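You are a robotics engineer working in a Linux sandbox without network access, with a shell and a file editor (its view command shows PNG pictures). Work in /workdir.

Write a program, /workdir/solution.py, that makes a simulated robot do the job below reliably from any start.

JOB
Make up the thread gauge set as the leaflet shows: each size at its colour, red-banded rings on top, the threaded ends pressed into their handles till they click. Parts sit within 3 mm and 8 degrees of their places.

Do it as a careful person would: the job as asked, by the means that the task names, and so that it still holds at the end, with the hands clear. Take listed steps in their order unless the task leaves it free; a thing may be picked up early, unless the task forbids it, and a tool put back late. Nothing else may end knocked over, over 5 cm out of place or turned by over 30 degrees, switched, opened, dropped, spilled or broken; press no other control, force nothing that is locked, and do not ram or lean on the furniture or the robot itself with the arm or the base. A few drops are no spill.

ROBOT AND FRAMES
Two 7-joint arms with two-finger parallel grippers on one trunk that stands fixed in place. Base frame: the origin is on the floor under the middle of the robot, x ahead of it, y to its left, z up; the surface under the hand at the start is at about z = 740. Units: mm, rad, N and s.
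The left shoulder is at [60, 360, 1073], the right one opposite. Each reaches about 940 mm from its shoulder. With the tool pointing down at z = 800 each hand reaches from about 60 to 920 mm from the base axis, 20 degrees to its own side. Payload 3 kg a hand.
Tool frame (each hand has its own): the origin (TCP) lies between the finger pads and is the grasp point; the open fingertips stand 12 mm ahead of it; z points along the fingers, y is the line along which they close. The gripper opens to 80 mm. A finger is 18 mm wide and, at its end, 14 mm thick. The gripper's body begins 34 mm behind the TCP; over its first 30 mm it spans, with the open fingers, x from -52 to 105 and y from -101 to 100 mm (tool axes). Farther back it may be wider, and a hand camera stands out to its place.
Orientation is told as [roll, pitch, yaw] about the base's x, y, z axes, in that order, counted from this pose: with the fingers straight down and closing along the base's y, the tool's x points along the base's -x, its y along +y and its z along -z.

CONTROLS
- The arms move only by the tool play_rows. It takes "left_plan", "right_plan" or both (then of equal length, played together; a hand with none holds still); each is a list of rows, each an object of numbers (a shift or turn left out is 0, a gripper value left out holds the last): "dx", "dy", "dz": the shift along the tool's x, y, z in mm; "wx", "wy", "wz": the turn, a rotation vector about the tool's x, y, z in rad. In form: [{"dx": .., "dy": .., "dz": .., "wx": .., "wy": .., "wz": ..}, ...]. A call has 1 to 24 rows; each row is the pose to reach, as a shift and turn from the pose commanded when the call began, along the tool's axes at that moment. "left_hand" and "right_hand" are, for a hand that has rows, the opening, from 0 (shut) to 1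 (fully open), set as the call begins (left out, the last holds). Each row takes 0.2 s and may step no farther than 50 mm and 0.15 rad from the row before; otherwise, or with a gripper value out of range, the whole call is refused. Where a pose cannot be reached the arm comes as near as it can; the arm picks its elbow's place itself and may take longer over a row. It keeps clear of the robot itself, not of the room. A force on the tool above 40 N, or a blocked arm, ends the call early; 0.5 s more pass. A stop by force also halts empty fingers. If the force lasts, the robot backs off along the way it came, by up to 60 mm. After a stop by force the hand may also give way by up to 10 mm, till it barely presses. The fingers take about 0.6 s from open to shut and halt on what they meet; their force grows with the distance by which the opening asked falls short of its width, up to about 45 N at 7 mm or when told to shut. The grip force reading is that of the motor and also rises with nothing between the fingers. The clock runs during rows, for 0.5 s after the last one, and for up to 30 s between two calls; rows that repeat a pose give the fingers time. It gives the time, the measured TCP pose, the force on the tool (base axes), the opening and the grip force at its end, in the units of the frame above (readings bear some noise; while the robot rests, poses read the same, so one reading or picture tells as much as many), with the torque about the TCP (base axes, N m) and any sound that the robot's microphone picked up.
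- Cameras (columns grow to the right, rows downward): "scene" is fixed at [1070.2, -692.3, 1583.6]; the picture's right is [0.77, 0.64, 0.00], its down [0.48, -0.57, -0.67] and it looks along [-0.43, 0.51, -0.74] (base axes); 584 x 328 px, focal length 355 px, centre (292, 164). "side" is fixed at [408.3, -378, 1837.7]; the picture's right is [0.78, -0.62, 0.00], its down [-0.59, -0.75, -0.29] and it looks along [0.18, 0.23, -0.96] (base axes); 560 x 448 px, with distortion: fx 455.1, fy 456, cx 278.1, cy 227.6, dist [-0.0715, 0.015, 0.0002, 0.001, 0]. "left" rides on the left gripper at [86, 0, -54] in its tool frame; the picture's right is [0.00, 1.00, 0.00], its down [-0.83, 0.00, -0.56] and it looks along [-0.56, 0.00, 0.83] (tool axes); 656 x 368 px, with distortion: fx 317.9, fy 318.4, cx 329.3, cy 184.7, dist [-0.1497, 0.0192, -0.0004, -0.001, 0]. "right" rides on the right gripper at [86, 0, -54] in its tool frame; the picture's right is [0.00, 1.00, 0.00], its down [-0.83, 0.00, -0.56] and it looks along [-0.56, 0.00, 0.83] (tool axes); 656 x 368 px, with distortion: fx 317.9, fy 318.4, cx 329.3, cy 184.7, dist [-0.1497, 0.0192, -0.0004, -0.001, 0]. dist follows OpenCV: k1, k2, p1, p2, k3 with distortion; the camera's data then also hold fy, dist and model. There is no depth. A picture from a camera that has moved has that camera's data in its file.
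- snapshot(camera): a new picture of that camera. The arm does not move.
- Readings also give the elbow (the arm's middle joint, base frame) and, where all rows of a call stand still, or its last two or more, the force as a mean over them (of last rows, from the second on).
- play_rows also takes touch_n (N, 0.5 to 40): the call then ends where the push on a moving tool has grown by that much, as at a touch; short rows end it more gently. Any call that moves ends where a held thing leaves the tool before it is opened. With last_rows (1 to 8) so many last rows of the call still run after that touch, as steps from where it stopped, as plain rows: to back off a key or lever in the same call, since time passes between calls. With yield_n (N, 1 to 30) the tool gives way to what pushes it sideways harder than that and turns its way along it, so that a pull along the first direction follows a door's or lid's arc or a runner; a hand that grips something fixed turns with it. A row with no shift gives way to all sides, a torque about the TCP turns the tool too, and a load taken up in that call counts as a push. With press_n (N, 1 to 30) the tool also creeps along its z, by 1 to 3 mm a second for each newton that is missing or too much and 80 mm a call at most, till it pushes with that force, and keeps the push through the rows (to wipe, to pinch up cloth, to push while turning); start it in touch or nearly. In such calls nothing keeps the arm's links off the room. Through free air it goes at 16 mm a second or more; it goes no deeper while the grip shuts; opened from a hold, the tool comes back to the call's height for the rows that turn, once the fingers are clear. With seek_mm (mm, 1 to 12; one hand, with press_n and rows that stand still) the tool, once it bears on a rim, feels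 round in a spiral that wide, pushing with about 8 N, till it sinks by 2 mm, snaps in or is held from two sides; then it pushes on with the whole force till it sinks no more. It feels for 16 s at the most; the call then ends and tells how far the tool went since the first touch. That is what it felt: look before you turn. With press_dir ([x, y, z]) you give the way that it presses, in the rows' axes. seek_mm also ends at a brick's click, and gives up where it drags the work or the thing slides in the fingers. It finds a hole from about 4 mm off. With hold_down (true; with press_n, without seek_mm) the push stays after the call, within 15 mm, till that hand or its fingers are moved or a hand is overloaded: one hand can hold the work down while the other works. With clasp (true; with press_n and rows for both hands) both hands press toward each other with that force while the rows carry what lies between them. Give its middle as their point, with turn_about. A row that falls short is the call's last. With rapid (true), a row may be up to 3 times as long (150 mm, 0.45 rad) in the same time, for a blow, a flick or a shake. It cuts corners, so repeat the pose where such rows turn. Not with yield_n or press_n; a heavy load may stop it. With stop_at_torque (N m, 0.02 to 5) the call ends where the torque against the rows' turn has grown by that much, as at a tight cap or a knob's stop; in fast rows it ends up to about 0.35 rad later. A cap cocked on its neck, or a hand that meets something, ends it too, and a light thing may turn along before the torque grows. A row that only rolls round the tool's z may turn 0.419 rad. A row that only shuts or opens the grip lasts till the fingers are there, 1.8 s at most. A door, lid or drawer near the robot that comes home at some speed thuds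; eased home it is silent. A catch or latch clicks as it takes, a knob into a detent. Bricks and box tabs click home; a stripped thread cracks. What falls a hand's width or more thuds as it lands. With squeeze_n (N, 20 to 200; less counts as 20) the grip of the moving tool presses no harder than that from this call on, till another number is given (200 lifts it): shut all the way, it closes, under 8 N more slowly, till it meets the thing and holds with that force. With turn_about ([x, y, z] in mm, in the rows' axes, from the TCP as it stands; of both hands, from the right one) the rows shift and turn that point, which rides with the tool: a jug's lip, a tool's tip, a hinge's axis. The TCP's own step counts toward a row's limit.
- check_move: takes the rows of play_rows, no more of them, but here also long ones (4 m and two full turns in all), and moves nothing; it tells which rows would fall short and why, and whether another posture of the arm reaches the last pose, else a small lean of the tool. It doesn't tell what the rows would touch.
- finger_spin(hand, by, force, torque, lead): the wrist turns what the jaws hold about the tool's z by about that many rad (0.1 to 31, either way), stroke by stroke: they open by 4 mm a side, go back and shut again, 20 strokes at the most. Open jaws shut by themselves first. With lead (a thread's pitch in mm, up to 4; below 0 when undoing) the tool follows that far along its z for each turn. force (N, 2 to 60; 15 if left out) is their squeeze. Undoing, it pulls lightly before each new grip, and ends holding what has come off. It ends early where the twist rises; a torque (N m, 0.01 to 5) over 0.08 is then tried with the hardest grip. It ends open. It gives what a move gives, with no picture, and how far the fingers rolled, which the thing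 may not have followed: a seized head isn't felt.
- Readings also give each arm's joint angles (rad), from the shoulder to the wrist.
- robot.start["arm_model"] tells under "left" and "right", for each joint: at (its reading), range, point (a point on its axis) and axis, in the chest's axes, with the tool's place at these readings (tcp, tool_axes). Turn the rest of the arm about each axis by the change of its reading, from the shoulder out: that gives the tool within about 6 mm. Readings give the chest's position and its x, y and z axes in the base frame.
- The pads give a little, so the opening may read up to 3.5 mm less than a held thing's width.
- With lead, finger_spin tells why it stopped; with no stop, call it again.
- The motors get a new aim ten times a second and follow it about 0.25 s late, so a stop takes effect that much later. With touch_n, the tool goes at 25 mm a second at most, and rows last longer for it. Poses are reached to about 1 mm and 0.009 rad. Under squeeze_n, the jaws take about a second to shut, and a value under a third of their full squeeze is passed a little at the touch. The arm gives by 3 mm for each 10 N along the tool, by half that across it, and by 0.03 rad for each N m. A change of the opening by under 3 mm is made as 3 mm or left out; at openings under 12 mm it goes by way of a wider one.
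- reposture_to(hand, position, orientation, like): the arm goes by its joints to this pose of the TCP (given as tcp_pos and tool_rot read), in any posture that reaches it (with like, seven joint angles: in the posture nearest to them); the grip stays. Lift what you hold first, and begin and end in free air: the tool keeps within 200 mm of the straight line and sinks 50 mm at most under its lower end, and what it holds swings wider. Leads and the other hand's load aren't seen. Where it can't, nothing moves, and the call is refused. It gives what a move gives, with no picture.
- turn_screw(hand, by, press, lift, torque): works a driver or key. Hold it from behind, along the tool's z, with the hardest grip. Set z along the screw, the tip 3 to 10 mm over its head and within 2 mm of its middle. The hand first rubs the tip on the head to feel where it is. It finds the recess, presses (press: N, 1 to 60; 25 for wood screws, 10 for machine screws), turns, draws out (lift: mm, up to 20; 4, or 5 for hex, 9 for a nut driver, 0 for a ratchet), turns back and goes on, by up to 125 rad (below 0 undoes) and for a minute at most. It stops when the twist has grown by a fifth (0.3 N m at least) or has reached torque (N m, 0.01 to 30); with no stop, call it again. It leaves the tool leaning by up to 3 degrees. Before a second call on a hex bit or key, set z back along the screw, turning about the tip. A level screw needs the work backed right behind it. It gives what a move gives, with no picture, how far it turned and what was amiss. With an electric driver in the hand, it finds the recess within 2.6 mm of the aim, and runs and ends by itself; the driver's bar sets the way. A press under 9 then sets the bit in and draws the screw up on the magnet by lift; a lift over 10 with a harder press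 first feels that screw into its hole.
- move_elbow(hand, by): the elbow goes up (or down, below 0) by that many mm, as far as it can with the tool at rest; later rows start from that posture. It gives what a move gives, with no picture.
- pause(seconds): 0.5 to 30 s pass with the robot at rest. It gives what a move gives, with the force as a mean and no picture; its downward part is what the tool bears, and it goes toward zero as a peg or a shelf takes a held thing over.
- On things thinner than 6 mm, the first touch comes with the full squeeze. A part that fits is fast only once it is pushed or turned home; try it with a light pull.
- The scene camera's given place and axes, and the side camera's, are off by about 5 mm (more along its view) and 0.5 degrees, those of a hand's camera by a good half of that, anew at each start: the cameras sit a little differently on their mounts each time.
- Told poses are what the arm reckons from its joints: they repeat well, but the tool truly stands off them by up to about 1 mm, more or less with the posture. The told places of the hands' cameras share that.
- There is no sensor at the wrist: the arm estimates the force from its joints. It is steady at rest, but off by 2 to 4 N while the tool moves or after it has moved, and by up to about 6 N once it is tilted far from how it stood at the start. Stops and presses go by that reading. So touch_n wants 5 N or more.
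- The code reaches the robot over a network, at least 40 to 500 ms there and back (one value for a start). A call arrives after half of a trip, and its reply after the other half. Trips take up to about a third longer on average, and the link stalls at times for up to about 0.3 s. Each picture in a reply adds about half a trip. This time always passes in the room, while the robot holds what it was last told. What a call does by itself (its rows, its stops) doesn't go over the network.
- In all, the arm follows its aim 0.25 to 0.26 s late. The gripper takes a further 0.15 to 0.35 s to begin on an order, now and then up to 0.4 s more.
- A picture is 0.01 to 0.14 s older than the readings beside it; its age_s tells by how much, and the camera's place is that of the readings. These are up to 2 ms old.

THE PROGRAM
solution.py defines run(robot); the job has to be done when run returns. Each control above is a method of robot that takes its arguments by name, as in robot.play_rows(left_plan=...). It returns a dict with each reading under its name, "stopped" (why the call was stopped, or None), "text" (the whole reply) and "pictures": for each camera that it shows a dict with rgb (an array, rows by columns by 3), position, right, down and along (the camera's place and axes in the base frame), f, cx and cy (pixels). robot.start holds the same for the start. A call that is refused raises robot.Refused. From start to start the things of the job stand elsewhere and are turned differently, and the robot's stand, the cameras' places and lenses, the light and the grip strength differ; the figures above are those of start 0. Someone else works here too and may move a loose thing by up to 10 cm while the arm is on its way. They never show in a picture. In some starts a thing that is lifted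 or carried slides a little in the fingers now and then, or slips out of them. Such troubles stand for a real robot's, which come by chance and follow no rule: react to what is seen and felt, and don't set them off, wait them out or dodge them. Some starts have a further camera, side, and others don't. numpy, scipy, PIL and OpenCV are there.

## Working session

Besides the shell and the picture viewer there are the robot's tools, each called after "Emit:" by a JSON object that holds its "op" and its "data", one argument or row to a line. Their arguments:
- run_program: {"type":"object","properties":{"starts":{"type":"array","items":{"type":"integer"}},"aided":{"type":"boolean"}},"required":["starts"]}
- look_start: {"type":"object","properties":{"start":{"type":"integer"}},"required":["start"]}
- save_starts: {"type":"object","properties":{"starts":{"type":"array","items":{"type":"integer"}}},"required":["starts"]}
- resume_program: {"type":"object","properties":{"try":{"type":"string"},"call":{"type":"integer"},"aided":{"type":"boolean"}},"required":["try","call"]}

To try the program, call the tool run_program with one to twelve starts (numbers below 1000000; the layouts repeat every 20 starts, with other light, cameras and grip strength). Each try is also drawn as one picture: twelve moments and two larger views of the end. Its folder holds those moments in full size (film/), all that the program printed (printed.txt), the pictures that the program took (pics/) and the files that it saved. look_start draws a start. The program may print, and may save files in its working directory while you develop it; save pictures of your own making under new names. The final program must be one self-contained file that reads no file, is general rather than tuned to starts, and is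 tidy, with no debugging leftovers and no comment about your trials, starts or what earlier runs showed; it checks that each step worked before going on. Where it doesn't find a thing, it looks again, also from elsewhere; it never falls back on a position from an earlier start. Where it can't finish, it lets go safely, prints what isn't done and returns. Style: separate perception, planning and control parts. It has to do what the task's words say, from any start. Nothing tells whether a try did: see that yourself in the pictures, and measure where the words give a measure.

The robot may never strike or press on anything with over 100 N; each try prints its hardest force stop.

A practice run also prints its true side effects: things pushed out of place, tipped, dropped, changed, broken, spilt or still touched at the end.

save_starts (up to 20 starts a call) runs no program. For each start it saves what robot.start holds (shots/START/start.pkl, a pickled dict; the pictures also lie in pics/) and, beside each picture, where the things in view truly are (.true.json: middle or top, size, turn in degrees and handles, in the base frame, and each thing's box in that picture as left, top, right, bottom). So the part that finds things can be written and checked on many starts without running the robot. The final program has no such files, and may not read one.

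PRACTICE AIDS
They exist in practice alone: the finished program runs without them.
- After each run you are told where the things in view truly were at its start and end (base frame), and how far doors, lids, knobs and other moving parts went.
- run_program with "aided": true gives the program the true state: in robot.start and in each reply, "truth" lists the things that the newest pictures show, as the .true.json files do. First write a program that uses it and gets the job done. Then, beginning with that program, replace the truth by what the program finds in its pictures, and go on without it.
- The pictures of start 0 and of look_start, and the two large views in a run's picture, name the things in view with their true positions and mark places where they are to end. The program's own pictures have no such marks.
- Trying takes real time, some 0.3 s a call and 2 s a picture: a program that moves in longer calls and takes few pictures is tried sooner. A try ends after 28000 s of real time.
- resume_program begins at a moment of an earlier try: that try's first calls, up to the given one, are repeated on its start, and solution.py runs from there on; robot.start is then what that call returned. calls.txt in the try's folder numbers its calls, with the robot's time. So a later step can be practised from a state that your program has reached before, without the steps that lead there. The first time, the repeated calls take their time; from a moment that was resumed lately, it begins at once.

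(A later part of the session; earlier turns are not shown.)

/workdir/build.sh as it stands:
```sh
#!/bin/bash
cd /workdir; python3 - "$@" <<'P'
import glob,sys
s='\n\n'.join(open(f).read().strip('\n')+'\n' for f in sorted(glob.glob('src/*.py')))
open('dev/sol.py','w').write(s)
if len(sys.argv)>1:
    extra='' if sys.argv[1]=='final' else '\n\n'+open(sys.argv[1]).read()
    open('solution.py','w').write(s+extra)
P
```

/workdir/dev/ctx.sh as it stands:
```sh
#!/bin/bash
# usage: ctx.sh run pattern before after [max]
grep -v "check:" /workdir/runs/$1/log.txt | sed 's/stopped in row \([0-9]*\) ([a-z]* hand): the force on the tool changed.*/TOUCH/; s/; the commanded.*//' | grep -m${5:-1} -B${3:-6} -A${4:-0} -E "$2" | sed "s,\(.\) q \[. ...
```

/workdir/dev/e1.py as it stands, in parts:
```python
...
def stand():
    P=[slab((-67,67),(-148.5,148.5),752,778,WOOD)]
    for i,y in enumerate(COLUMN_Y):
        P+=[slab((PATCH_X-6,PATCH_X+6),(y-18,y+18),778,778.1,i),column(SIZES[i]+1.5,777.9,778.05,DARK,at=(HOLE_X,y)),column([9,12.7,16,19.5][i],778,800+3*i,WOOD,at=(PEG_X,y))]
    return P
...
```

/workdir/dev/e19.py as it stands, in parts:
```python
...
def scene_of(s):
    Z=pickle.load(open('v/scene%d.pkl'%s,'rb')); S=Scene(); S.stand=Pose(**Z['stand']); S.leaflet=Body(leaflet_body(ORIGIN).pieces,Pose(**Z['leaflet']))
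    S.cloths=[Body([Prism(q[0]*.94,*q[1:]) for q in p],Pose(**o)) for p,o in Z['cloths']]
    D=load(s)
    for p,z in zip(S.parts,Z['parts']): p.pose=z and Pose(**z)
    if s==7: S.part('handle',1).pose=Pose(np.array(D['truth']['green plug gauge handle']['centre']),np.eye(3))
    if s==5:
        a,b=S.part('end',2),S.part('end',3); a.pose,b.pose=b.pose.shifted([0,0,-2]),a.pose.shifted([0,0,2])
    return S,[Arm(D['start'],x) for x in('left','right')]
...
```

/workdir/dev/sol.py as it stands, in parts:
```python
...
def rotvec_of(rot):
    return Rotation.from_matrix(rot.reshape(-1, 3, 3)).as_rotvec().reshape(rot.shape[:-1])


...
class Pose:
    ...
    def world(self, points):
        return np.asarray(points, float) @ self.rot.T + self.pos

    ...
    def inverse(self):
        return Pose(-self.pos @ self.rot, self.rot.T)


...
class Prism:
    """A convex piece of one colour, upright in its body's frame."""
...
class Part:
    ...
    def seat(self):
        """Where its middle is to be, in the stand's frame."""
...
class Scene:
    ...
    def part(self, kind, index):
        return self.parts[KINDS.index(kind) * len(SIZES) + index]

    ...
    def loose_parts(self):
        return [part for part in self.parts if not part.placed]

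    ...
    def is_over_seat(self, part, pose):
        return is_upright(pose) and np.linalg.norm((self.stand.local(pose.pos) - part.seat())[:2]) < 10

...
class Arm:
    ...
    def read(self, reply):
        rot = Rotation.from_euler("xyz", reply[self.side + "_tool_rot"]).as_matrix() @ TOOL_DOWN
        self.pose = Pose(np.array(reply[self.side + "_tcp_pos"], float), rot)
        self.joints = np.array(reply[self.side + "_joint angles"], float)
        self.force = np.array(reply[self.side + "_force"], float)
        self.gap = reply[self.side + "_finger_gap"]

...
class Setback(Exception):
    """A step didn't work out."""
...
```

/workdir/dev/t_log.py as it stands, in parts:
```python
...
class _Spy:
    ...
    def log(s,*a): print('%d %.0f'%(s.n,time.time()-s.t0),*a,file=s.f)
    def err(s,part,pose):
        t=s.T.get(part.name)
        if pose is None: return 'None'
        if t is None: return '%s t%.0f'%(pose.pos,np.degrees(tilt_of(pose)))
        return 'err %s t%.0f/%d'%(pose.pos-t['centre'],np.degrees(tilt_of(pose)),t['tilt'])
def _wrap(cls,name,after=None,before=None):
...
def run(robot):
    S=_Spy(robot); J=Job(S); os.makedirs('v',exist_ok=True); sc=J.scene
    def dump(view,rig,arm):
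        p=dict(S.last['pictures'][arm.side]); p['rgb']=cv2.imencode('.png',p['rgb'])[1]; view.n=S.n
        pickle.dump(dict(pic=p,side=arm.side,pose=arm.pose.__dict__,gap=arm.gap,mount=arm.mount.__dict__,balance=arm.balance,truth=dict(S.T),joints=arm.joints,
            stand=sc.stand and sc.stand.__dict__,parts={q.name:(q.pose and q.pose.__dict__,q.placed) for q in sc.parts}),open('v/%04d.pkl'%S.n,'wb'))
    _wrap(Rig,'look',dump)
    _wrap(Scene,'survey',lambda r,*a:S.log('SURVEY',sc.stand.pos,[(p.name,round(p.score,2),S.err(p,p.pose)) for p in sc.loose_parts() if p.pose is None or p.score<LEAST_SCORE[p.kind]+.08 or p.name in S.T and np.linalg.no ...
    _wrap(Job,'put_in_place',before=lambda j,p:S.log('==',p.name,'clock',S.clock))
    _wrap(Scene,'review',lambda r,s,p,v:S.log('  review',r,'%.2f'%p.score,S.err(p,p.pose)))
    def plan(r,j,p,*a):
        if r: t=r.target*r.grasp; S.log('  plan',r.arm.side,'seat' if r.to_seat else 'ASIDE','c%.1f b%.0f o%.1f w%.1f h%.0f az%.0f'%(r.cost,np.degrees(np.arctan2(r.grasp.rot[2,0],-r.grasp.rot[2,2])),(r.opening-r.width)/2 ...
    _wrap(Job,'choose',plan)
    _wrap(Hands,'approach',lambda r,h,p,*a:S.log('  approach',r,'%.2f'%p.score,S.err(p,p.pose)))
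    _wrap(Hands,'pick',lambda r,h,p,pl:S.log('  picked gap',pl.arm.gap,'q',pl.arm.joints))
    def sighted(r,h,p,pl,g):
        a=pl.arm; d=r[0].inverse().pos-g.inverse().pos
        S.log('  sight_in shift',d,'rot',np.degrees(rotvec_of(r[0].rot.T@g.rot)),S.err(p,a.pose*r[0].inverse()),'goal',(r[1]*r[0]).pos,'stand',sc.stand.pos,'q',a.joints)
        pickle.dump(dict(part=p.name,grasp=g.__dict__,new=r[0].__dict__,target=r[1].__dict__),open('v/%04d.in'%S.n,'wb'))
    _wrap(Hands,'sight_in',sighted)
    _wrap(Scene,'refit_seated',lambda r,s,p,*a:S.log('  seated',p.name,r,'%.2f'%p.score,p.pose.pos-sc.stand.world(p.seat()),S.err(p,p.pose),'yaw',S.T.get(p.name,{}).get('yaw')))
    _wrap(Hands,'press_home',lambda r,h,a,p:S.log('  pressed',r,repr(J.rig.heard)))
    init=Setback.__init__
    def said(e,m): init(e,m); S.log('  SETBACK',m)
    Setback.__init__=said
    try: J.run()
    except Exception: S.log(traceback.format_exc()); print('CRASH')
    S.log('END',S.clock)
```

```bash
cd /workdir && python3 - <<'E'
s=open('dev/t_log.py').read()
i=s.index("    _wrap(Scene,'survey'")
j=s.index("    init=Setback.__init__")
new='''    def off(p): return p.pose is None or p.name in S.T and np.linalg.norm(p.pose.pos-S.T[p.name]['centre'])>3
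    _wrap(Scene,'survey',lambda r,*a:S.log('SURVEY',sc.stand.pos,[(p.name,S.err(p,p.pose)) for p in sc.loose_parts() if off(p)]))
    _wrap(Job,'seek',lambda r,j,p:S.log('  SEEK',p.name,S.err(p,p.pose)))
    _wrap(Job,'put_in_place',before=lambda j,p:S.log('==',p.name,'clock',S.clock))
    _wrap(Job,'inspect',before=lambda j:S.log('== INSPECT clock',S.clock))
    _wrap(Job,'make_room',before=lambda j,p:S.log('  MAKE ROOM'))
    M={}
    def best(r,s,p,*a,**k): M.setdefault(p.name,[]).append(round(float(r.merit),2))
    _wrap(Scene,'best_sighting',best)
    def rev(r,s,p,v): S.log('  review',p.name,r,M.get(p.name),S.err(p,p.pose),'seat',p.pose.pos-sc.stand.world(p.seat()) if sc.is_over_seat(p,p.pose) else '','yaw %s'%S.T.get(p.name,{}).get('yaw') if p.kind=='handle' else '')
    _wrap(Scene,'review',rev,before=lambda *a:M.clear())
    def plan(r,j,p,*a):
        if r: t=r.target*r.grasp; S.log('  plan',p.name,r.arm.side,'seat' if r.to_seat else 'ASIDE','c%.1f b%.0f o%.1f w%.1f h%.0f az%.0f'%(r.cost,np.degrees(np.arctan2(r.grasp.rot[2,0],-r.grasp.rot[2,2])),(r.opening-r.width)/2,r.width,r.grasp.pos[2],np.degrees(np.arctan2(t.rot[1,0],t.rot[0,0]))))
    _wrap(Job,'choose',plan)
    _wrap(Hands,'pick',lambda r,h,p,pl:S.log('  picked gap',pl.arm.gap,'q',pl.arm.joints))
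    G={}
    def sighted(r,h):
        a,p,g,new=h.hold.plan.arm,h.hold.part,G['g'],h.hold.grasp; d=new.inverse().pos-g.inverse().pos
        S.log('  sight_in shift',d,'rot',np.degrees(rotvec_of(new.rot.T@g.rot)),S.err(p,a.pose*new.inverse()),'goal',r.pos,'stand',sc.stand.pos,'q',a.joints)
        pickle.dump(dict(part=p.name,grasp=g.__dict__,new=new.__dict__,target=(r*new.inverse()).__dict__),open('v/%04d.in'%S.n,'wb'))
    _wrap(Hands,'sight_in',sighted,before=lambda h:G.update(g=h.hold.grasp))
    _wrap(Hands,'set_down',before=lambda h,t:S.log('  set_down',h.hold.part.name,t[0].pos if len(t) else None))
    _wrap(Hands,'press_home',lambda r,h,p:S.log('  pressed',p.clicked))
'''
s=s[:i]+new+s[j:]
s=s.replace("    S.log('END',S.clock)","    import resource; S.log('END',S.clock,'MB',resource.getrusage(0).ru_maxrss//1000,'cpu',round(time.process_time()))")
open('dev/t_log.py','w').write(s)
s=open('dev/e19.py').read()
s=s.replace("Prism(q[0]*.94,*q[1:])","Prism(*q)")
s='\n'.join(l for l in s.split('\n') if not l.startswith("    if s==7") and not l.startswith("    if s==5") and not l.startswith("        a,b=S.part"))
open('dev/e19.py','w').write(s)
E
cat dev/e28.py | tail -12; ./build.sh dev/t_log.py; export OMP_NUM_THREADS=1 OPENBLAS_NUM_THREADS=1; (python3 dev/e19.py 0 1 2 3 4 5 6 7 8 9 > v/o0.txt 2>&1 & python3 dev/e19.py 10 11 12 13 14 15 16 17 18 19 > v/o1.txt 2>&1; wait; cat v/o0.txt v/o1.txt)
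```

```text
    V,T,st=case(key); S=Scene(); S.stand=st; t=time.time(); S.survey(V); out=[]
    for p in S.parts:
        tr=T.get(p.name)
        if p.pose is None: out.append(p.name+' MISSING'); continue
        if tr is None: out.append(p.name+' notruth'); continue
        tilt=np.degrees(tilt_of(p.pose)); e=p.pose.pos-tr['centre']
        if p.kind=='handle' and tilt<20:
            sp=np.degrees(wrap(np.arctan2(p.pose.rot[1,0],p.pose.rot[0,0])-np.radians(tr['yaw']),np.pi/3))
            if abs(sp)>5: out.append('%s spin %.0f'%(p.name,sp))
        if np.linalg.norm(e)>2.8 or abs(tilt-tr['tilt'])>4 or M[p]<.08: out.append("%s %.2f %s t%d/%d"%(p.name,M[p],e.round(1),tilt,tr['tilt']))
    print(key,'%.0fs'%(time.time()-t),[round(float(M.get(p,-9)),2) for p in S.parts[12:]],out,flush=True)
    pickle.dump(dict(stand=st.__dict__,leaflet=S.leaflet and S.leaflet.pose.__dict__,cloths=[([(q.corners,q.low,q.high,q.colour) for q in c.pieces],c.pose.__dict__) for c in S.cloths],parts=[p.pose and p.pose.__dict__ for p in S.parts]),open('/workdir/v/scene%s.pkl'%str(key).split('start')[-1],'wb'))
0 15 E12> l8.3 b89 o8 h-16 w6 | E20> r6.4 b-89 o8 h9 w20
1 16 H24> r6.2 b-105 o8 h19 w33 | E16> l8.7 b90 o6 h0 w42 | E20> r8.1 b-90 o8 h0 w44
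2 15 E20> r7.4 b180 o8 h0 w43 | E24> r7.0 b180 o8 h0 w45
3 16 H16> l10.4 b180 o2 h0 w75 | E12> l8.3 b89 o8 h-16 w6 | E16> l7.6 b-82 o4 h-1 w16 | E20 r4.9 b82 o8 h19 a-14
4 16 H20> r8.6 b180 o2 h0 w75 | H24> r6.6 b-105 o8 h10 w33 | E12> l8.4 b-89 o8 h-16 w6
5 15 H24> r9.6 b180 o2 h0 w75 | E12> l8.4 b-89 o8 h-16 w6
6 15 E12> l8.0 b89 o8 h-1 w12 | E20> r8.7 b110 o8 h0 w44
7 16 E12 l5.4 b82 o2 h9 a-135 | E16> l7.7 b180 o8 h0 w41 | E20> r7.4 b180 o8 h0 w43
8 17 E12> l8.5 b180 o8 h0 w39 | E16> l7.8 b180 o8 h0 w41 | E24> r7.0 b180 o8 h0 w45
9 12 E20> r7.7 b180 o8 h0 w43
10 14 E12> l8.3 b180 o8 h0 w39 | E16> l7.3 b89 o8 h-1 w16
11 13 H20> r6.9 b89 o8 h-34 w19
12 17 H20> r9.6 b180 o2 h0 w75 | H24> r6.3 b-105 o8 h19 w33 | E12> l8.3 b180 o8 h0 w39 | E16> l7.6 b180 o8 h0 w41
13 18 E12 l6.2 b82 o4 h19 a-119 | E16> l7.8 b180 o8 h0 w41 | E20> r7.5 b-89 o8 h-22 w11 | E24> r7.0 b180 o8 h0 w45
14 15 E12 l5.4 b82 o2 h9 a-119 | E20> r7.3 b180 o8 h0 w43
15 13 E20> r8.4 b110 o8 h0 w44
16 12 H16> l6.5 b-82 o9 h11 w24
17 13 E20 r5.6 b-68 o8 h9 a134
18 15 H20> r7.0 b-105 o8 h-34 w19 | H24> r6.6 b-105 o8 h19 w33 | E20> r6.3 b105 o8 h9 w20
19 14 H16> l6.9 b-89 o9 h0 w24 | E16> l10.2 b90 o4 h0 w42
```

Emit:
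{"op": "run_program", "data": {
  "starts": [14,15,16,17,18,19],
  "aided": true
}}

```text
start 14: the program ran to its end; ended at 874 s after 428 calls; force stops 0; side effects: none; picture: runs/017_start14/film.png
truly, at the start (base frame, mm): twelve millimetre go ring middle [348.0, 115.0, 747.0], turned 10.0 degrees; twelve millimetre no-go ring middle [551.0, 188.0, 757.0], turned 128.0 degrees; yellow plug gauge handle middle [605.0, 190.0, 791.0], turned -90.0 degrees; sixteen millimetre go ring middle [506.0, 111.0, 760.0], turned 49.0 degrees; sixteen millimetre no-go ring middle [432.0, 203.0, 758.0], turned -90.0 degrees; green plug gauge handle middle [635.0, 65.0, 789.0], turned -94.0 degrees; twenty millimetre go ring middle [367.0, -315.0, 757.0], turned -118.0 degrees; twenty millimetre no-go ring middle [492.0, -389.0, 758.0], turned 4.0 degrees; blue plug gauge handle middle [654.0, -337.0, 777.0], turned -15.0 degrees; twenty-four millimetre go ring middle [518.0, -285.0, 762.0], turned -90.0 degrees; twenty-four millimetre no-go ring middle [406.0, -434.0, 759.0], turned 71.0 degrees; purple plug gauge handle middle [605.0, -290.0, 791.0], turned -90.0 degrees; twelve millimetre go end middle [593.0, 284.0, 758.0], turned -180.0 degrees; sixteen millimetre go end middle [480.0, 223.0, 760.0], turned -161.0 degrees; twenty millimetre go end middle [520.0, -450.0, 762.0], turned 169.0 degrees; twenty-four millimetre go end middle [470.0, -450.0, 776.0], turned -90.0 degrees
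truly, at the end (base frame, mm): twelve millimetre go ring middle [493.0, 28.0, 785.0], turned 8.0 degrees; twelve millimetre no-go ring middle [493.0, 28.0, 797.0], turned 131.0 degrees; yellow plug gauge handle middle [553.0, 28.0, 800.0], turned -90.0 degrees; sixteen millimetre go ring middle [493.0, -35.0, 786.0], turned 47.0 degrees; sixteen millimetre no-go ring middle [493.0, -35.0, 800.0], turned -90.0 degrees; green plug gauge handle middle [553.0, -36.0, 800.0], turned -90.0 degrees; twenty millimetre go ring middle [493.0, -106.0, 787.0], turned -121.0 degrees; twenty millimetre no-go ring middle [493.0, -106.0, 802.0], turned 3.0 degrees; blue plug gauge handle middle [553.0, -106.0, 800.0], turned -30.0 degrees; twenty-four millimetre go ring middle [493.0, -184.0, 788.0], turned -90.0 degrees; twenty-four millimetre no-go ring middle [493.0, -185.0, 805.0], turned 70.0 degrees; purple plug gauge handle middle [553.0, -184.0, 800.0], turned -90.0 degrees; twelve millimetre go end middle [553.0, 28.0, 842.0], turned -106.0 degrees; sixteen millimetre go end middle [553.0, -36.0, 843.0], turned 40.0 degrees; twenty millimetre go end middle [553.0, -106.0, 844.0], turned -66.0 degrees; twenty-four millimetre go end middle [553.0, -184.0, 845.0], turned -91.0 degrees
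The set is made up.

start 15: the program ran to its end; ended at 726 s after 405 calls; force stops 0; side effects: none; picture: runs/017_start15/film.png
truly, at the start (base frame, mm): twelve millimetre go ring middle [417.0, 113.0, 754.0], turned 145.0 degrees; twelve millimetre no-go ring middle [587.0, 232.0, 757.0], turned -63.0 degrees; yellow plug gauge handle middle [655.0, 240.0, 791.0], turned -90.0 degrees; sixteen millimetre go ring middle [547.0, 158.0, 760.0], turned -141.0 degrees; sixteen millimetre no-go ring middle [380.0, 236.0, 746.0], turned 32.0 degrees; green plug gauge handle middle [624.0, 179.0, 789.0], turned 178.0 degrees; twenty millimetre go ring middle [395.0, -182.0, 749.0], turned 75.0 degrees; twenty millimetre no-go ring middle [568.0, -323.0, 758.0], turned -90.0 degrees; blue plug gauge handle middle [634.0, -349.0, 789.0], turned 105.0 degrees; twenty-four millimetre go ring middle [568.0, -235.0, 762.0], turned -90.0 degrees; twenty-four millimetre no-go ring middle [450.0, -322.0, 759.0], turned -22.0 degrees; purple plug gauge handle middle [655.0, -240.0, 791.0], turned -90.0 degrees; twelve millimetre go end middle [555.0, 359.0, 758.0], turned 160.0 degrees; sixteen millimetre go end middle [472.0, 341.0, 760.0], turned -141.0 degrees; twenty millimetre go end middle [565.0, -419.0, 762.0], turned 33.0 degrees; twenty-four millimetre go end middle [520.0, -400.0, 776.0], turned -90.0 degrees
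truly, at the end (base frame, mm): twelve millimetre go ring middle [543.0, 78.0, 785.0], turned 135.0 degrees; twelve millimetre no-go ring middle [543.0, 78.0, 797.0], turned -48.0 degrees; yellow plug gauge handle middle [602.0, 78.0, 800.0], turned -90.0 degrees; sixteen millimetre go ring middle [543.0, 15.0, 786.0], turned -141.0 degrees; sixteen millimetre no-go ring middle [543.0, 16.0, 800.0], turned 32.0 degrees; green plug gauge handle middle [602.0, 15.0, 800.0], turned 150.0 degrees; twenty millimetre go ring middle [542.0, -56.0, 787.0], turned 74.0 degrees; twenty millimetre no-go ring middle [543.0, -56.0, 802.0], turned -105.0 degrees; blue plug gauge handle middle [602.0, -56.0, 800.0], turned 90.0 degrees; twenty-four millimetre go ring middle [543.0, -134.0, 788.0], turned -90.0 degrees; twenty-four millimetre no-go ring middle [543.0, -134.0, 805.0], turned -23.0 degrees; purple plug gauge handle middle [603.0, -133.0, 800.0], turned -90.0 degrees; twelve millimetre go end middle [602.0, 78.0, 842.0], turned 64.0 degrees; sixteen millimetre go end middle [602.0, 15.0, 843.0], turned -3.0 degrees; twenty millimetre go end middle [602.0, -56.0, 844.0], turned -20.0 degrees; twenty-four millimetre go end middle [603.0, -133.0, 845.0], turned -90.0 degrees
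The set is made up.

start 16: the program ran to its end; ended at 817 s after 425 calls; force stops 1, the hardest at 40 N; side effects: none; picture: runs/017_start16/film.png
truly, at the start (base frame, mm): twelve millimetre go ring middle [554.0, 62.0, 759.0], turned 46.0 degrees; twelve millimetre no-go ring middle [659.0, 137.0, 757.0], turned -68.0 degrees; yellow plug gauge handle middle [705.0, 140.0, 791.0], turned -90.0 degrees; sixteen millimetre go ring middle [618.0, 65.0, 760.0], turned -90.0 degrees; sixteen millimetre no-go ring middle [476.0, 132.0, 757.0], turned 3.0 degrees; green plug gauge handle middle [777.0, -6.0, 760.0], turned -100.0 degrees; twenty millimetre go ring middle [453.0, -343.0, 755.0], turned -122.0 degrees; twenty millimetre no-go ring middle [618.0, -423.0, 758.0], turned -90.0 degrees; blue plug gauge handle middle [696.0, -454.0, 789.0], turned -143.0 degrees; twenty-four millimetre go ring middle [618.0, -335.0, 762.0], turned -90.0 degrees; twenty-four millimetre no-go ring middle [532.0, -423.0, 759.0], turned -90.0 degrees; purple plug gauge handle middle [705.0, -340.0, 791.0], turned -90.0 degrees; twelve millimetre go end middle [674.0, 254.0, 758.0], turned 178.0 degrees; sixteen millimetre go end middle [546.0, 222.0, 760.0], turned -15.0 degrees; twenty millimetre go end middle [609.0, -489.0, 762.0], turned -92.0 degrees; twenty-four millimetre go end middle [527.0, -642.0, 752.0], turned -78.0 degrees
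truly, at the end (base frame, mm): twelve millimetre go ring middle [593.0, -22.0, 785.0], turned 45.0 degrees; twelve millimetre no-go ring middle [593.0, -21.0, 797.0], turned -69.0 degrees; yellow plug gauge handle middle [653.0, -22.0, 800.0], turned -90.0 degrees; sixteen millimetre go ring middle [593.0, -85.0, 786.0], turned -90.0 degrees; sixteen millimetre no-go ring middle [593.0, -85.0, 800.0], turned 2.0 degrees; green plug gauge handle middle [653.0, -85.0, 800.0], turned 149.0 degrees; twenty millimetre go ring middle [593.0, -156.0, 787.0], turned -125.0 degrees; twenty millimetre no-go ring middle [593.0, -156.0, 802.0], turned -90.0 degrees; blue plug gauge handle middle [653.0, -156.0, 800.0], turned -150.0 degrees; twenty-four millimetre go ring middle [593.0, -234.0, 788.0], turned -90.0 degrees; twenty-four millimetre no-go ring middle [593.0, -233.0, 805.0], turned -90.0 degrees; purple plug gauge handle middle [652.0, -234.0, 800.0], turned -91.0 degrees; twelve millimetre go end middle [653.0, -22.0, 842.0], turned 48.0 degrees; sixteen millimetre go end middle [653.0, -85.0, 843.0], turned -176.0 degrees; twenty millimetre go end middle [653.0, -156.0, 844.0], turned -155.0 degrees; twenty-four millimetre go end middle [652.0, -233.0, 846.0], turned 136.0 degrees
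The set is made up.

start 17: the program ran to its end; ended at 712 s after 407 calls; force stops 0; side effects: none; picture: runs/017_start17/film.png
truly, at the start (base frame, mm): twelve millimetre go ring middle [386.0, 11.0, 759.0], turned 52.0 degrees; twelve millimetre no-go ring middle [518.0, 153.0, 757.0], turned -90.0 degrees; yellow plug gauge handle middle [605.0, 140.0, 791.0], turned -90.0 degrees; sixteen millimetre go ring middle [518.0, 65.0, 760.0], turned -90.0 degrees; sixteen millimetre no-go ring middle [333.0, 153.0, 746.0], turned -69.0 degrees; green plug gauge handle middle [635.0, 73.0, 789.0], turned 95.0 degrees; twenty millimetre go ring middle [428.0, -389.0, 761.0], turned 74.0 degrees; twenty millimetre no-go ring middle [518.0, -423.0, 758.0], turned -90.0 degrees; blue plug gauge handle middle [570.0, -444.0, 789.0], turned 175.0 degrees; twenty-four millimetre go ring middle [518.0, -335.0, 762.0], turned -90.0 degrees; twenty-four millimetre no-go ring middle [341.0, -408.0, 747.0], turned 4.0 degrees; purple plug gauge handle middle [605.0, -340.0, 791.0], turned -90.0 degrees; twelve millimetre go end middle [499.0, 258.0, 758.0], turned -18.0 degrees; sixteen millimetre go end middle [392.0, 235.0, 760.0], turned -94.0 degrees; twenty millimetre go end middle [467.0, -607.0, 750.0], turned -100.0 degrees; twenty-four millimetre go end middle [403.0, -535.0, 764.0], turned 6.0 degrees
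truly, at the end (base frame, mm): twelve millimetre go ring middle [492.0, -22.0, 785.0], turned 51.0 degrees; twelve millimetre no-go ring middle [493.0, -21.0, 797.0], turned -89.0 degrees; yellow plug gauge handle middle [553.0, -22.0, 800.0], turned -90.0 degrees; sixteen millimetre go ring middle [493.0, -84.0, 786.0], turned -89.0 degrees; sixteen millimetre no-go ring middle [493.0, -85.0, 800.0], turned -70.0 degrees; green plug gauge handle middle [553.0, -85.0, 800.0], turned 89.0 degrees; twenty millimetre go ring middle [493.0, -155.0, 787.0], turned 74.0 degrees; twenty millimetre no-go ring middle [493.0, -156.0, 802.0], turned -105.0 degrees; blue plug gauge handle middle [553.0, -155.0, 800.0], turned -150.0 degrees; twenty-four millimetre go ring middle [493.0, -234.0, 788.0], turned -90.0 degrees; twenty-four millimetre no-go ring middle [492.0, -233.0, 805.0], turned 2.0 degrees; purple plug gauge handle middle [553.0, -234.0, 800.0], turned -90.0 degrees; twelve millimetre go end middle [553.0, -22.0, 842.0], turned 55.0 degrees; sixteen millimetre go end middle [553.0, -85.0, 843.0], turned 168.0 degrees; twenty millimetre go end middle [553.0, -155.0, 844.0], turned 53.0 degrees; twenty-four millimetre go end middle [553.0, -234.0, 845.0], turned -4.0 degrees
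The set is made up.

start 18: the program ran to its end; ended at 801 s after 432 calls; force stops 0; side effects: none; picture: runs/017_start18/film.png
truly, at the start (base frame, mm): twelve millimetre go ring middle [432.0, 63.0, 759.0], turned -9.0 degrees; twelve millimetre no-go ring middle [543.0, 156.0, 757.0], turned -7.0 degrees; yellow plug gauge handle middle [655.0, 140.0, 791.0], turned -90.0 degrees; sixteen millimetre go ring middle [561.0, 88.0, 760.0], turned 131.0 degrees; sixteen millimetre no-go ring middle [385.0, 146.0, 746.0], turned 100.0 degrees; green plug gauge handle middle [620.0, 66.0, 789.0], turned -161.0 degrees; twenty millimetre go ring middle [447.0, -354.0, 761.0], turned -133.0 degrees; twenty millimetre no-go ring middle [591.0, -453.0, 758.0], turned -32.0 degrees; blue plug gauge handle middle [757.0, -420.0, 752.0], turned 124.0 degrees; twenty-four millimetre go ring middle [568.0, -335.0, 762.0], turned -90.0 degrees; twenty-four millimetre no-go ring middle [410.0, -462.0, 754.0], turned 72.0 degrees; purple plug gauge handle middle [729.0, -330.0, 754.0], turned 94.0 degrees; twelve millimetre go end middle [563.0, 239.0, 758.0], turned -65.0 degrees; sixteen millimetre go end middle [484.0, 242.0, 760.0], turned -92.0 degrees; twenty millimetre go end middle [568.0, -526.0, 762.0], turned -95.0 degrees; twenty-four millimetre go end middle [520.0, -500.0, 776.0], turned -90.0 degrees
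truly, at the end (base frame, mm): twelve millimetre go ring middle [544.0, -22.0, 785.0], turned -9.0 degrees; twelve millimetre no-go ring middle [544.0, -22.0, 797.0], turned -6.0 degrees; yellow plug gauge handle middle [604.0, -22.0, 800.0], turned -90.0 degrees; sixteen millimetre go ring middle [545.0, -85.0, 786.0], turned 115.0 degrees; sixteen millimetre no-go ring middle [544.0, -86.0, 800.0], turned 100.0 degrees; green plug gauge handle middle [605.0, -85.0, 800.0], turned -150.0 degrees; twenty millimetre go ring middle [545.0, -156.0, 787.0], turned -132.0 degrees; twenty millimetre no-go ring middle [545.0, -157.0, 802.0], turned -33.0 degrees; blue plug gauge handle middle [605.0, -157.0, 800.0], turned -30.0 degrees; twenty-four millimetre go ring middle [545.0, -234.0, 788.0], turned -91.0 degrees; twenty-four millimetre no-go ring middle [545.0, -235.0, 805.0], turned 73.0 degrees; purple plug gauge handle middle [605.0, -234.0, 800.0], turned -149.0 degrees; twelve millimetre go end middle [604.0, -22.0, 842.0], turned 57.0 degrees; sixteen millimetre go end middle [605.0, -85.0, 843.0], turned 34.0 degrees; twenty millimetre go end middle [605.0, -156.0, 845.0], turned -28.0 degrees; twenty-four millimetre go end middle [605.0, -234.0, 845.0], turned -91.0 degrees
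The set is made up.

start 19: the program ran to its end; ended at 752 s after 419 calls; force stops 0; side effects: none; picture: runs/017_start19/film.png
truly, at the start (base frame, mm): twelve millimetre go ring middle [409.0, 140.0, 747.0], turned -120.0 degrees; twelve millimetre no-go ring middle [608.0, 239.0, 757.0], turned -93.0 degrees; yellow plug gauge handle middle [655.0, 240.0, 791.0], turned -90.0 degrees; sixteen millimetre go ring middle [568.0, 165.0, 760.0], turned -90.0 degrees; sixteen millimetre no-go ring middle [456.0, 238.0, 758.0], turned 125.0 degrees; green plug gauge handle middle [728.0, 99.0, 750.0], turned 85.0 degrees; twenty millimetre go ring middle [410.0, -148.0, 756.0], turned -158.0 degrees; twenty millimetre no-go ring middle [568.0, -323.0, 758.0], turned -90.0 degrees; blue plug gauge handle middle [655.0, -310.0, 791.0], turned -90.0 degrees; twenty-four millimetre go ring middle [568.0, -235.0, 762.0], turned -90.0 degrees; twenty-four millimetre no-go ring middle [392.0, -297.0, 747.0], turned 34.0 degrees; purple plug gauge handle middle [655.0, -240.0, 791.0], turned -90.0 degrees; twelve millimetre go end middle [605.0, 330.0, 773.0], turned -90.0 degrees; sixteen millimetre go end middle [537.0, 381.0, 748.0], turned 65.0 degrees; twenty millimetre go end middle [605.0, -400.0, 775.0], turned -90.0 degrees; twenty-four millimetre go end middle [451.0, -343.0, 764.0], turned -167.0 degrees
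truly, at the end (base frame, mm): twelve millimetre go ring middle [543.0, 77.0, 785.0], turned -119.0 degrees; twelve millimetre no-go ring middle [543.0, 78.0, 797.0], turned -123.0 degrees; yellow plug gauge handle middle [603.0, 78.0, 800.0], turned -90.0 degrees; sixteen millimetre go ring middle [543.0, 15.0, 786.0], turned -89.0 degrees; sixteen millimetre no-go ring middle [543.0, 14.0, 800.0], turned 125.0 degrees; green plug gauge handle middle [603.0, 14.0, 800.0], turned 33.0 degrees; twenty millimetre go ring middle [542.0, -56.0, 787.0], turned -157.0 degrees; twenty millimetre no-go ring middle [543.0, -56.0, 802.0], turned -75.0 degrees; blue plug gauge handle middle [602.0, -57.0, 800.0], turned -90.0 degrees; twenty-four millimetre go ring middle [542.0, -134.0, 788.0], turned -104.0 degrees; twenty-four millimetre no-go ring middle [543.0, -134.0, 805.0], turned 34.0 degrees; purple plug gauge handle middle [603.0, -135.0, 800.0], turned -90.0 degrees; twelve millimetre go end middle [603.0, 78.0, 842.0], turned -89.0 degrees; sixteen millimetre go end middle [603.0, 14.0, 843.0], turned 124.0 degrees; twenty millimetre go end middle [602.0, -57.0, 844.0], turned -90.0 degrees; twenty-four millimetre go end middle [603.0, -135.0, 845.0], turned -87.0 degrees
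The set is made up.
```

```bash
cd /workdir; for r in runs/017_*; do echo "#### $r"; grep -E "SURVEY|SETBACK|SEEK|MAKE ROOM|END|Traceback|seek_mm|review .* False|force on the tool.*4[0-9]|thud|left the" $r/log.txt | cut -c1-230; done
```

```text
#### runs/017_start14
21 116 SURVEY [509.6 -85.   -0. ] []
159 497     play l {'press_n': 10, 'seek_mm': 6} [492.5 -35.8 807.6] F [-1.3 -1.6  1.8] g 43.8 stopped in row 5 (left hand): it sank and bears again, or is held from two sides; the commanded pose is now th  the left tool went sinc
336 1159   review M12 end False [-0.49] err [43.4 84.4  0. ] t90/90 seat  
338 1165   review M12 end False [-0.57] err [43.4 84.4  0. ] t90/90 seat  
342 1175   SEEK M12 end err [ 0.8 -0.1  0. ] t90/90
428 1538 END 873.7 MB 409 cpu 104
#### runs/017_start15
21 109 SURVEY [559.2 -35.9  -0.3] []
405 1358 END 725.7 MB 422 cpu 102
#### runs/017_start16
21 120 SURVEY [ 609.5 -135.1   -0. ] []
38 185     play l {'press_n': 10, 'seek_mm': 6} [591.9 -22.7 792.2] F [2.5 2.9 0.6] g 37.0 stopped in row 5 (left hand): it sank and bears again, or is held from two sides; the commanded pose is now th  the left tool went since th
238 833     play l {'press_n': 10, 'seek_mm': 6} [657.1 -23.8 827.7] F [-2.1 11.8  8.3] g 17.0   the left tool went since the first touch: [3.8, -1.7, -0.7]
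365 1367     play l {'press_n': 20} [653.  -86.9 876.5] F [1.2 1.9 0.1] g 9.9 stopped in row 3 (left hand): the force on the tool passed its limit at 40 N (the readings are from after the  snap 
425 1607 END 816.4 MB 407 cpu 101
#### runs/017_start17
21 109 SURVEY [ 509.6 -135.    -0.1] []
287 800   review M20 end False [-0.54] err [ 88.4 -11.4   0. ] t90/90 seat  
289 803   review M20 end False [-0.64] err [ 88.4 -11.4   0. ] t90/90 seat  
293 812   SEEK M20 end err [-0.1  0.7  0. ] t90/90
392 1241   review M20 handle False [-0.0] err [-1.2 -0.6  0.3] t0/0 seat [-0.5  0.2 -0.1] yaw -150.0
407 1272 END 711.7 MB 404 cpu 100
#### runs/017_start18
21 110 SURVEY [ 559.5 -135.7    0. ] []
38 170     play l {'press_n': 10, 'seek_mm': 6} [541.6 -22.2 791.1] F [ 0.4 -0.2  1.2] g 37.6 stopped in row 5 (left hand): it sank and bears again, or is held from two sides; the commanded pose is now th  the left tool went since
432 1408 END 800.5 MB 411 cpu 103
#### runs/017_start19
21 119 SURVEY [560.  -35.2  -0.1] []
419 1371 END 751.9 MB 414 cpu 103
```

View /workdir/runs/017_start16/film.png

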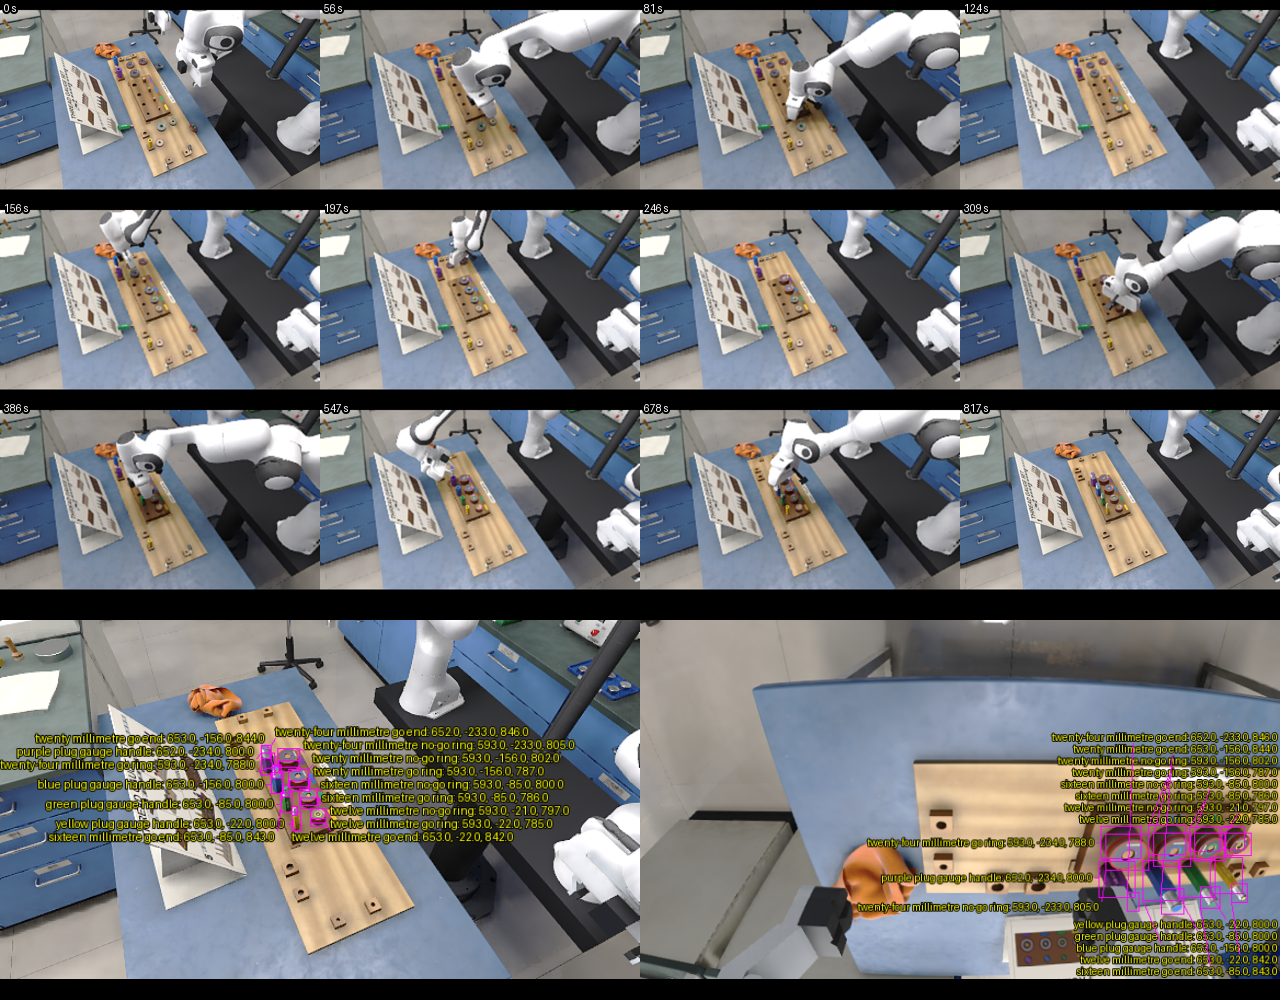

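```bash
cd /workdir && dev/ctx.sh 017_start16 "limit at 40" 16 8; echo; dev/ctx.sh 017_start16 "^238 " 10 14; echo; grep -h "sight_in" runs/017_start18/log.txt | sed 's/.*stand \[/[/; s/ q .*//' | tr '\n' ' '; echo; dev/ctx.sh 017_start18 "^38 " 8 5
```

```text
334 1208   review M20 end True [0.51] err [-0.4  0.2 -1.7] t0/0 seat [ 0.4 -0.   4.9] 
336 1216     r {'touch_n': 8.0} [ 653.1 -155.2  883.1] F [ 1.8  1.1 -1.3] g 0.0 TOUCH
337 1231     r {'press_n': 20} [ 653.7 -155.   878.6] F [-2.6  1.3 20. ] g 0.0  snap 
338 1238   pressed True
340 1241   review M20 end True [0.53, 0.38] err [-1.1  0.5  0.9] t0/0 seat [ 0.1 -0.2  0.3] 
340 1241 == M16 end clock 630.6
343 1249   review M16 end True [0.37, 0.4] err [-0.3 -1.1  0. ] t90/90 seat  
344 1250   plan M16 end left seat c4.4 b82 o8.5 w16.0 h19 az15
346 1255   review M16 end True [0.25, 0.3] err [-0.5 -1.1  0. ] t90/90 seat  
348 1258     l {'touch_n': 8.0} [541.3 202.2 766.4] F [-0.4  3.7  1.8] g 32.6   
350 1271   picked gap 14.4
353 1289   sight_in shift [-1.  -0.   0.1] rot [ 0. -0. -0.] err [-0.5 -0.2  0.1] t0/1 goal [646.3 -87.  868.5]
356 1315     l {'touch_n': 8.0} [646.9 -86.9 870. ] F [-1.1  6.8  0.7] g 14.4   
357 1328     l {'press_n': 9} [646.7 -87.  866.7] F [-1.9  8.   5.9] g 14.2   
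362 1349   review M16 end True [0.48] err [ 0.1  0.  -2.9] t0/1 seat [1.2 0.5 0.3] 
364 1357     l {'touch_n': 8.0} [653.2 -86.2 879.3] F [0.  1.4 5.7] g 0.0   
365 1367     l {'press_n': 20} [653.  -86.9 876.5] F [1.2 1.9 0.1] g 9.9 the force on the tool passed its limit at 40 N (the readings are from after t
366 1373   pressed True
368 1377   review M16 end True [0.47, 0.43] err [-0.7 -0.1  0.6] t0/0 seat [0.6 0.4 0.3] 
368 1377 == M12 end clock 691.8
370 1382   review M12 end True [0.16, 0.19] err [-0.3  0.4  0. ] t90/91 seat  
371 1384   plan M12 end left seat c3.6 b82 o8.5 w12.0 h9 az-120
373 1389   review M12 end True [0.31, 0.25] err [0.2 0.8 0. ] t90/91 seat  
375 1391     l {'touch_n': 8.0} [674.2 264.  766. ] F [ 2.2  1.6 -0.5] g 29.4   
377 1402   picked gap 10.6

221 643   review M16 handle True [0.12, 0.3] err [-0.4 -0.2 -0.5] t1/0 seat [-0.  -0.2 -1. ] yaw 149.0
221 643 == M12 handle clock 394.0
223 647   review M12 handle True [0.42, 0.57] err [ 0.4 -0.5 -0.5] t0/0 seat  yaw -90.0
224 648   plan M12 handle left seat c0.9 b0 o8.5 w17.0 h28 az0
227 656   review M12 handle True [0.58, 0.46] err [ 0.5 -0.4 -0.2] t0/0 seat  yaw -90.0
229 659     l {'touch_n': 8.0} [705.1 139.  818.7] F [-0.1  0.7 -2. ] g 34.1   
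231 671   picked gap 17.0
233 676   sight_in shift [-0.5  0.  -1. ] rot [-0.  -0.5  0. ] err [ 1.2 -0.8  0.5] t1/1 goal [653.2 -22.1 827.9]
236 686     l {'touch_n': 8.0} [652.4 -22.4 840.4] F [-0.1  0.4 -0.8] g 17.0 TOUCH
237 699     l {'press_n': 9} [652.9 -22.6 840.4] F [-6.3  1.5  9. ] g 17.0   
238 833     l {'press_n': 10, 'seek_mm': 6} [657.1 -23.8 827.7] F [-2.1 11.8  8.3] g 17.0   the left tool went since the first touch: [3.8, -1.7, -0.7
243 859   review M12 handle True [0.34] err [-0.5 -1.  -0.1] t0/0 seat [ 0.5  0.4 -0.2] yaw -90.0
243 859 == M20 handle clock 452.9
246 867   review M20 handle True [0.37, 0.3] err [0.1 0.4 0.5] t1/0 seat  yaw -143.0
247 868   plan M20 handle right seat c0.9 b0 o8.5 w25.0 h28 az-180
249 872   review M20 handle True [0.43, 0.36] err [0.2 0.1 0.6] t1/0 seat  yaw -143.0
251 874     r {'touch_n': 8.0} [ 695.3 -453.7  818. ] F [ 1.5  1.8 -1.3] g 41.9   
253 893   picked gap 25.0
255 901   sight_in shift [-0.1 -0.1  0.4] rot [ 0.2  0.3 -0.1] err [ 0.3  0.8 -0.1] t1/1 goal [ 651.3 -155.8  829.3]
258 912     r {'touch_n': 8.0} [ 652.1 -155.4  829.4] F [ 2.  2. -2.] g 25.0   
262 922   review M20 handle True [0.32] err [-0.3  0.7 -0.3] t0/0 seat [-0.8 -0.1 -0.7] yaw -150.0
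262 922 == M24 handle clock 488.1
264 926   review M24 handle True [0.4, 0.48] err [-0.3  0.7  0.4] t0/0 seat  yaw -90.0
266 928   plan M24 handle right seat c0.9 b0 o8.5 w29.0 h28 az180
268 932   review M24 handle True [0.49, 0.47] err [ 0.2 -0.4 -0.3] t1/0 seat  yaw -90.0

[ 559.8 -135.8   -0.6] [ 560.3 -135.7   -0.3] [ 562.7 -136.4    0.2] [ 562.9 -136.4   -0.2] [ 563.1 -135.7   -0.1] [ 562.8 -136.    -0.3] [ 562.2 -135.2   -0.5] [ 562.4 -135.    -0.3] [ 562.9 -136.2   -0.4] [ 562.9 -135.2    0.2] [ 561.3 -136.    -0.6] [ 562.7 -134.9   -0.1] [ 562.6 -135.8   -0.3] [ 562.7 -136.1    0.3] [ 563.  -136.4    0.5] [ 563.1 -136.1    0.1] 
24 135   review M12 go ring True [0.58, 0.54] err [-1.3 -0.6 -0.1] t0/0 seat  
25 136   plan M12 go ring left seat c0.7 b0 o8.5 w37.0 h7 az-135
27 140   review M12 go ring True [0.55, 0.56] err [-1.3 -0.7 -0.1] t1/0 seat  
29 143     l {'touch_n': 8.0} [431.6  62.6 765.2] F [1.  0.7 0.5] g 54.0   
31 149   picked gap 37.4
33 153   sight_in shift [-0.3  0.   0.1] rot [-0.1 -0.4 -0. ] err [-1.2 -0.9  0.1] t1/1 goal [542.1 -22.2 790.9]
36 158     l {'touch_n': 8.0} [542.7 -22.7 812.2] F [-0.1 -0.2 -1.4] g 37.4 TOUCH
37 161     l {'press_n': 9} [542.4 -22.6 811.3] F [-3.4  2.5  8. ] g 37.4   
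38 170     l {'press_n': 10, 'seek_mm': 6} [541.6 -22.2 791.1] F [ 0.4 -0.2  1.2] g 37.6 it sank and bears again, or is held from two sides
42 177   review M12 go ring True [0.38] err [-1.7 -0.3 -0.6] t0/0 seat [0.1 0.2 0.1] 
42 177 == M16 go ring clock 83.2
44 181   review M16 go ring True [0.59, 0.57] err [-1.1 -0.7 -0.6] t1/0 seat  
45 183   plan M16 go ring left seat c1.8 b-12 o8.5 w44.0 h7 az135
47 187   review M16 go ring True [0.55, 0.55] err [-0.8 -0.3 -0.8] t0/0 seat  
```

```bash
cd /workdir && grep -h "pressed" runs/017_*/log.txt | awk '{print $3,$4}' | sort | uniq -c; grep -h -B4 "pressed" runs/017_*/log.txt | grep press_n | sed 's/.*play //' | cut -c1-120
```

```text
     24 pressed True
r {'press_n': 20} [ 553.3 -105.5  882.4] F [-1.4 -3.1 19.3] g 0.0   
r {'press_n': 28} [ 553.  -105.8  878.4] F [-2.2 -4.8 30.2] g 0.0  snap 
l {'press_n': 9} [560.3 -32.  859.6] F [ 0.3 -1.4  7.9] g 14.5   
l {'press_n': 20} [554.1 -35.2 876.5] F [-2.2  0.1 19.4] g 0.0  snap 
l {'press_n': 9} [557.4  35.  857.3] F [0.6 0.5 9. ] g 10.2   
l {'press_n': 20} [554.   26.3 874.7] F [-0.6 -0.4 19.8] g 0.0  snap 
r {'press_n': 9} [ 554.  -183.9  864.7] F [-0.6 -1.1  8.6] g 23.2   
r {'press_n': 20} [ 552.8 -183.3  880. ] F [-2.1 -1.2 19.4] g 0.0  snap 
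r {'press_n': 9} [606.8 -58.2 859.9] F [ 0.3 -2.8  8.9] g 18.5   
r {'press_n': 20} [603.  -56.  878.1] F [-3.3 -4.7 19.7] g 0.0  snap 
l {'press_n': 20} [602.   16.3 879.1] F [ 0.  -0.5 18.8] g 0.0   
l {'press_n': 28} [603.   15.9 875.6] F [-1.2  3.1 27.4] g 0.0  snap 
l {'press_n': 9} [603.9  83.3 857.7] F [ 0.9 -0.8 10.1] g 10.3   
l {'press_n': 20} [603.1  75.4 873.9] F [-0.4  2.5 20.3] g 0.0  snap 
r {'press_n': 9} [ 603.  -133.4  863.9] F [-2.2 -0.7  8.7] g 23.5   
r {'press_n': 20} [ 602.9 -133.9  879.9] F [-5.3 -4.1 20. ] g 0.0  snap 
r {'press_n': 9} [ 657. -236.  861.] F [-2.3  0.1  8. ] g 22.7   
r {'press_n': 20} [ 653.9 -233.3  880.7] F [-2.8 -2.5 17.6] g 0.0  snap 
r {'press_n': 20} [ 653.7 -155.   878.6] F [-2.6  1.3 20. ] g 0.0  snap 
l {'press_n': 9} [646.7 -87.  866.7] F [-1.9  8.   5.9] g 14.2   
l {'press_n': 20} [653.  -86.9 876.5] F [1.2 1.9 0.1] g 9.9 stopped in row 3 (left hand): the force on the tool passed i
l {'press_n': 20} [654.6 -23.5 877.3] F [-0.7  2.2 18.5] g 0.0   
l {'press_n': 28} [655.1 -23.7 874.6] F [-0.3  2.3 27.6] g 0.0  snap 
r {'press_n': 9} [ 557.2 -235.1  860.8] F [0.2 1.  7.6] g 22.7   
r {'press_n': 20} [ 552.  -232.7  880.5] F [-4.2 -1.8 18. ] g 0.0  snap 
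r {'press_n': 20} [ 551.7 -155.   880.4] F [-2.6 -1.6 18.4] g 0.0   
r {'press_n': 28} [ 552.4 -154.6  878.5] F [-3.  -3.1 27.3] g 0.0  snap 
l {'press_n': 9} [545.7 -84.3 864.3] F [-1.  -3.5  8.3] g 14.3   
l {'press_n': 20} [553.6 -86.4 876.5] F [-1.1  0.  16.5] g 0.0  snap 
l {'press_n': 20} [554.  -23.8 874.4] F [ 0.3 -1.2 18.5] g 0.0  snap 
r {'press_n': 9} [ 609.1 -161.1  860.6] F [-0.5 -1.3  8. ] g 18.7   
r {'press_n': 20} [ 605.3 -156.4  878.7] F [-4.9 -1.  17. ] g 0.0  snap 
l {'press_n': 9} [609.5 -80.8 858.8] F [-0.8  1.1  8. ] g 14.5   
l {'press_n': 20} [604.9 -86.2 875.5] F [-1.7  1.3 18.5] g 0.0  snap 
l {'press_n': 9} [609.9 -18.5 852.4] F [0.  2.  8.4] g 10.5   
l {'press_n': 20} [604.5 -25.  873.2] F [-1.6  1.  21. ] g 0.0  snap 
r {'press_n': 9} [ 605.5 -235.   864.8] F [-4.9 -0.9  8. ] g 23.3   
r {'press_n': 20} [ 604.8 -234.1  880.5] F [-6.7 -0.8 20.9] g 0.0  snap 
r {'press_n': 9} [ 607.5 -136.1  860.4] F [-1.4  0.4  7.4] g 23.0   
r {'press_n': 20} [ 602.8 -134.4  880.4] F [-2.2 -1.7 19.5] g 0.0  snap 
l {'press_n': 9} [608.1  18.3 858.2] F [-2.2 -1.5  8.7] g 14.7   
l {'press_n': 20} [603.1  14.8 876.4] F [-1.9 -0.7 19.1] g 0.0  snap 
r {'press_n': 9} [602.4 -56.1 861.9] F [-1.  -2.4  7.9] g 19.5   
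r {'press_n': 20} [602.7 -55.8 878.4] F [-0.5 -1.  19.7] g 0.0  snap 
l {'press_n': 9} [603.4  77.4 858.9] F [ 2.3 -0.7  8.1] g 11.5   
l {'press_n': 20} [603.7  76.4 874.6] F [-0.6 -0.5 18.6] g 0.0  snap 
```

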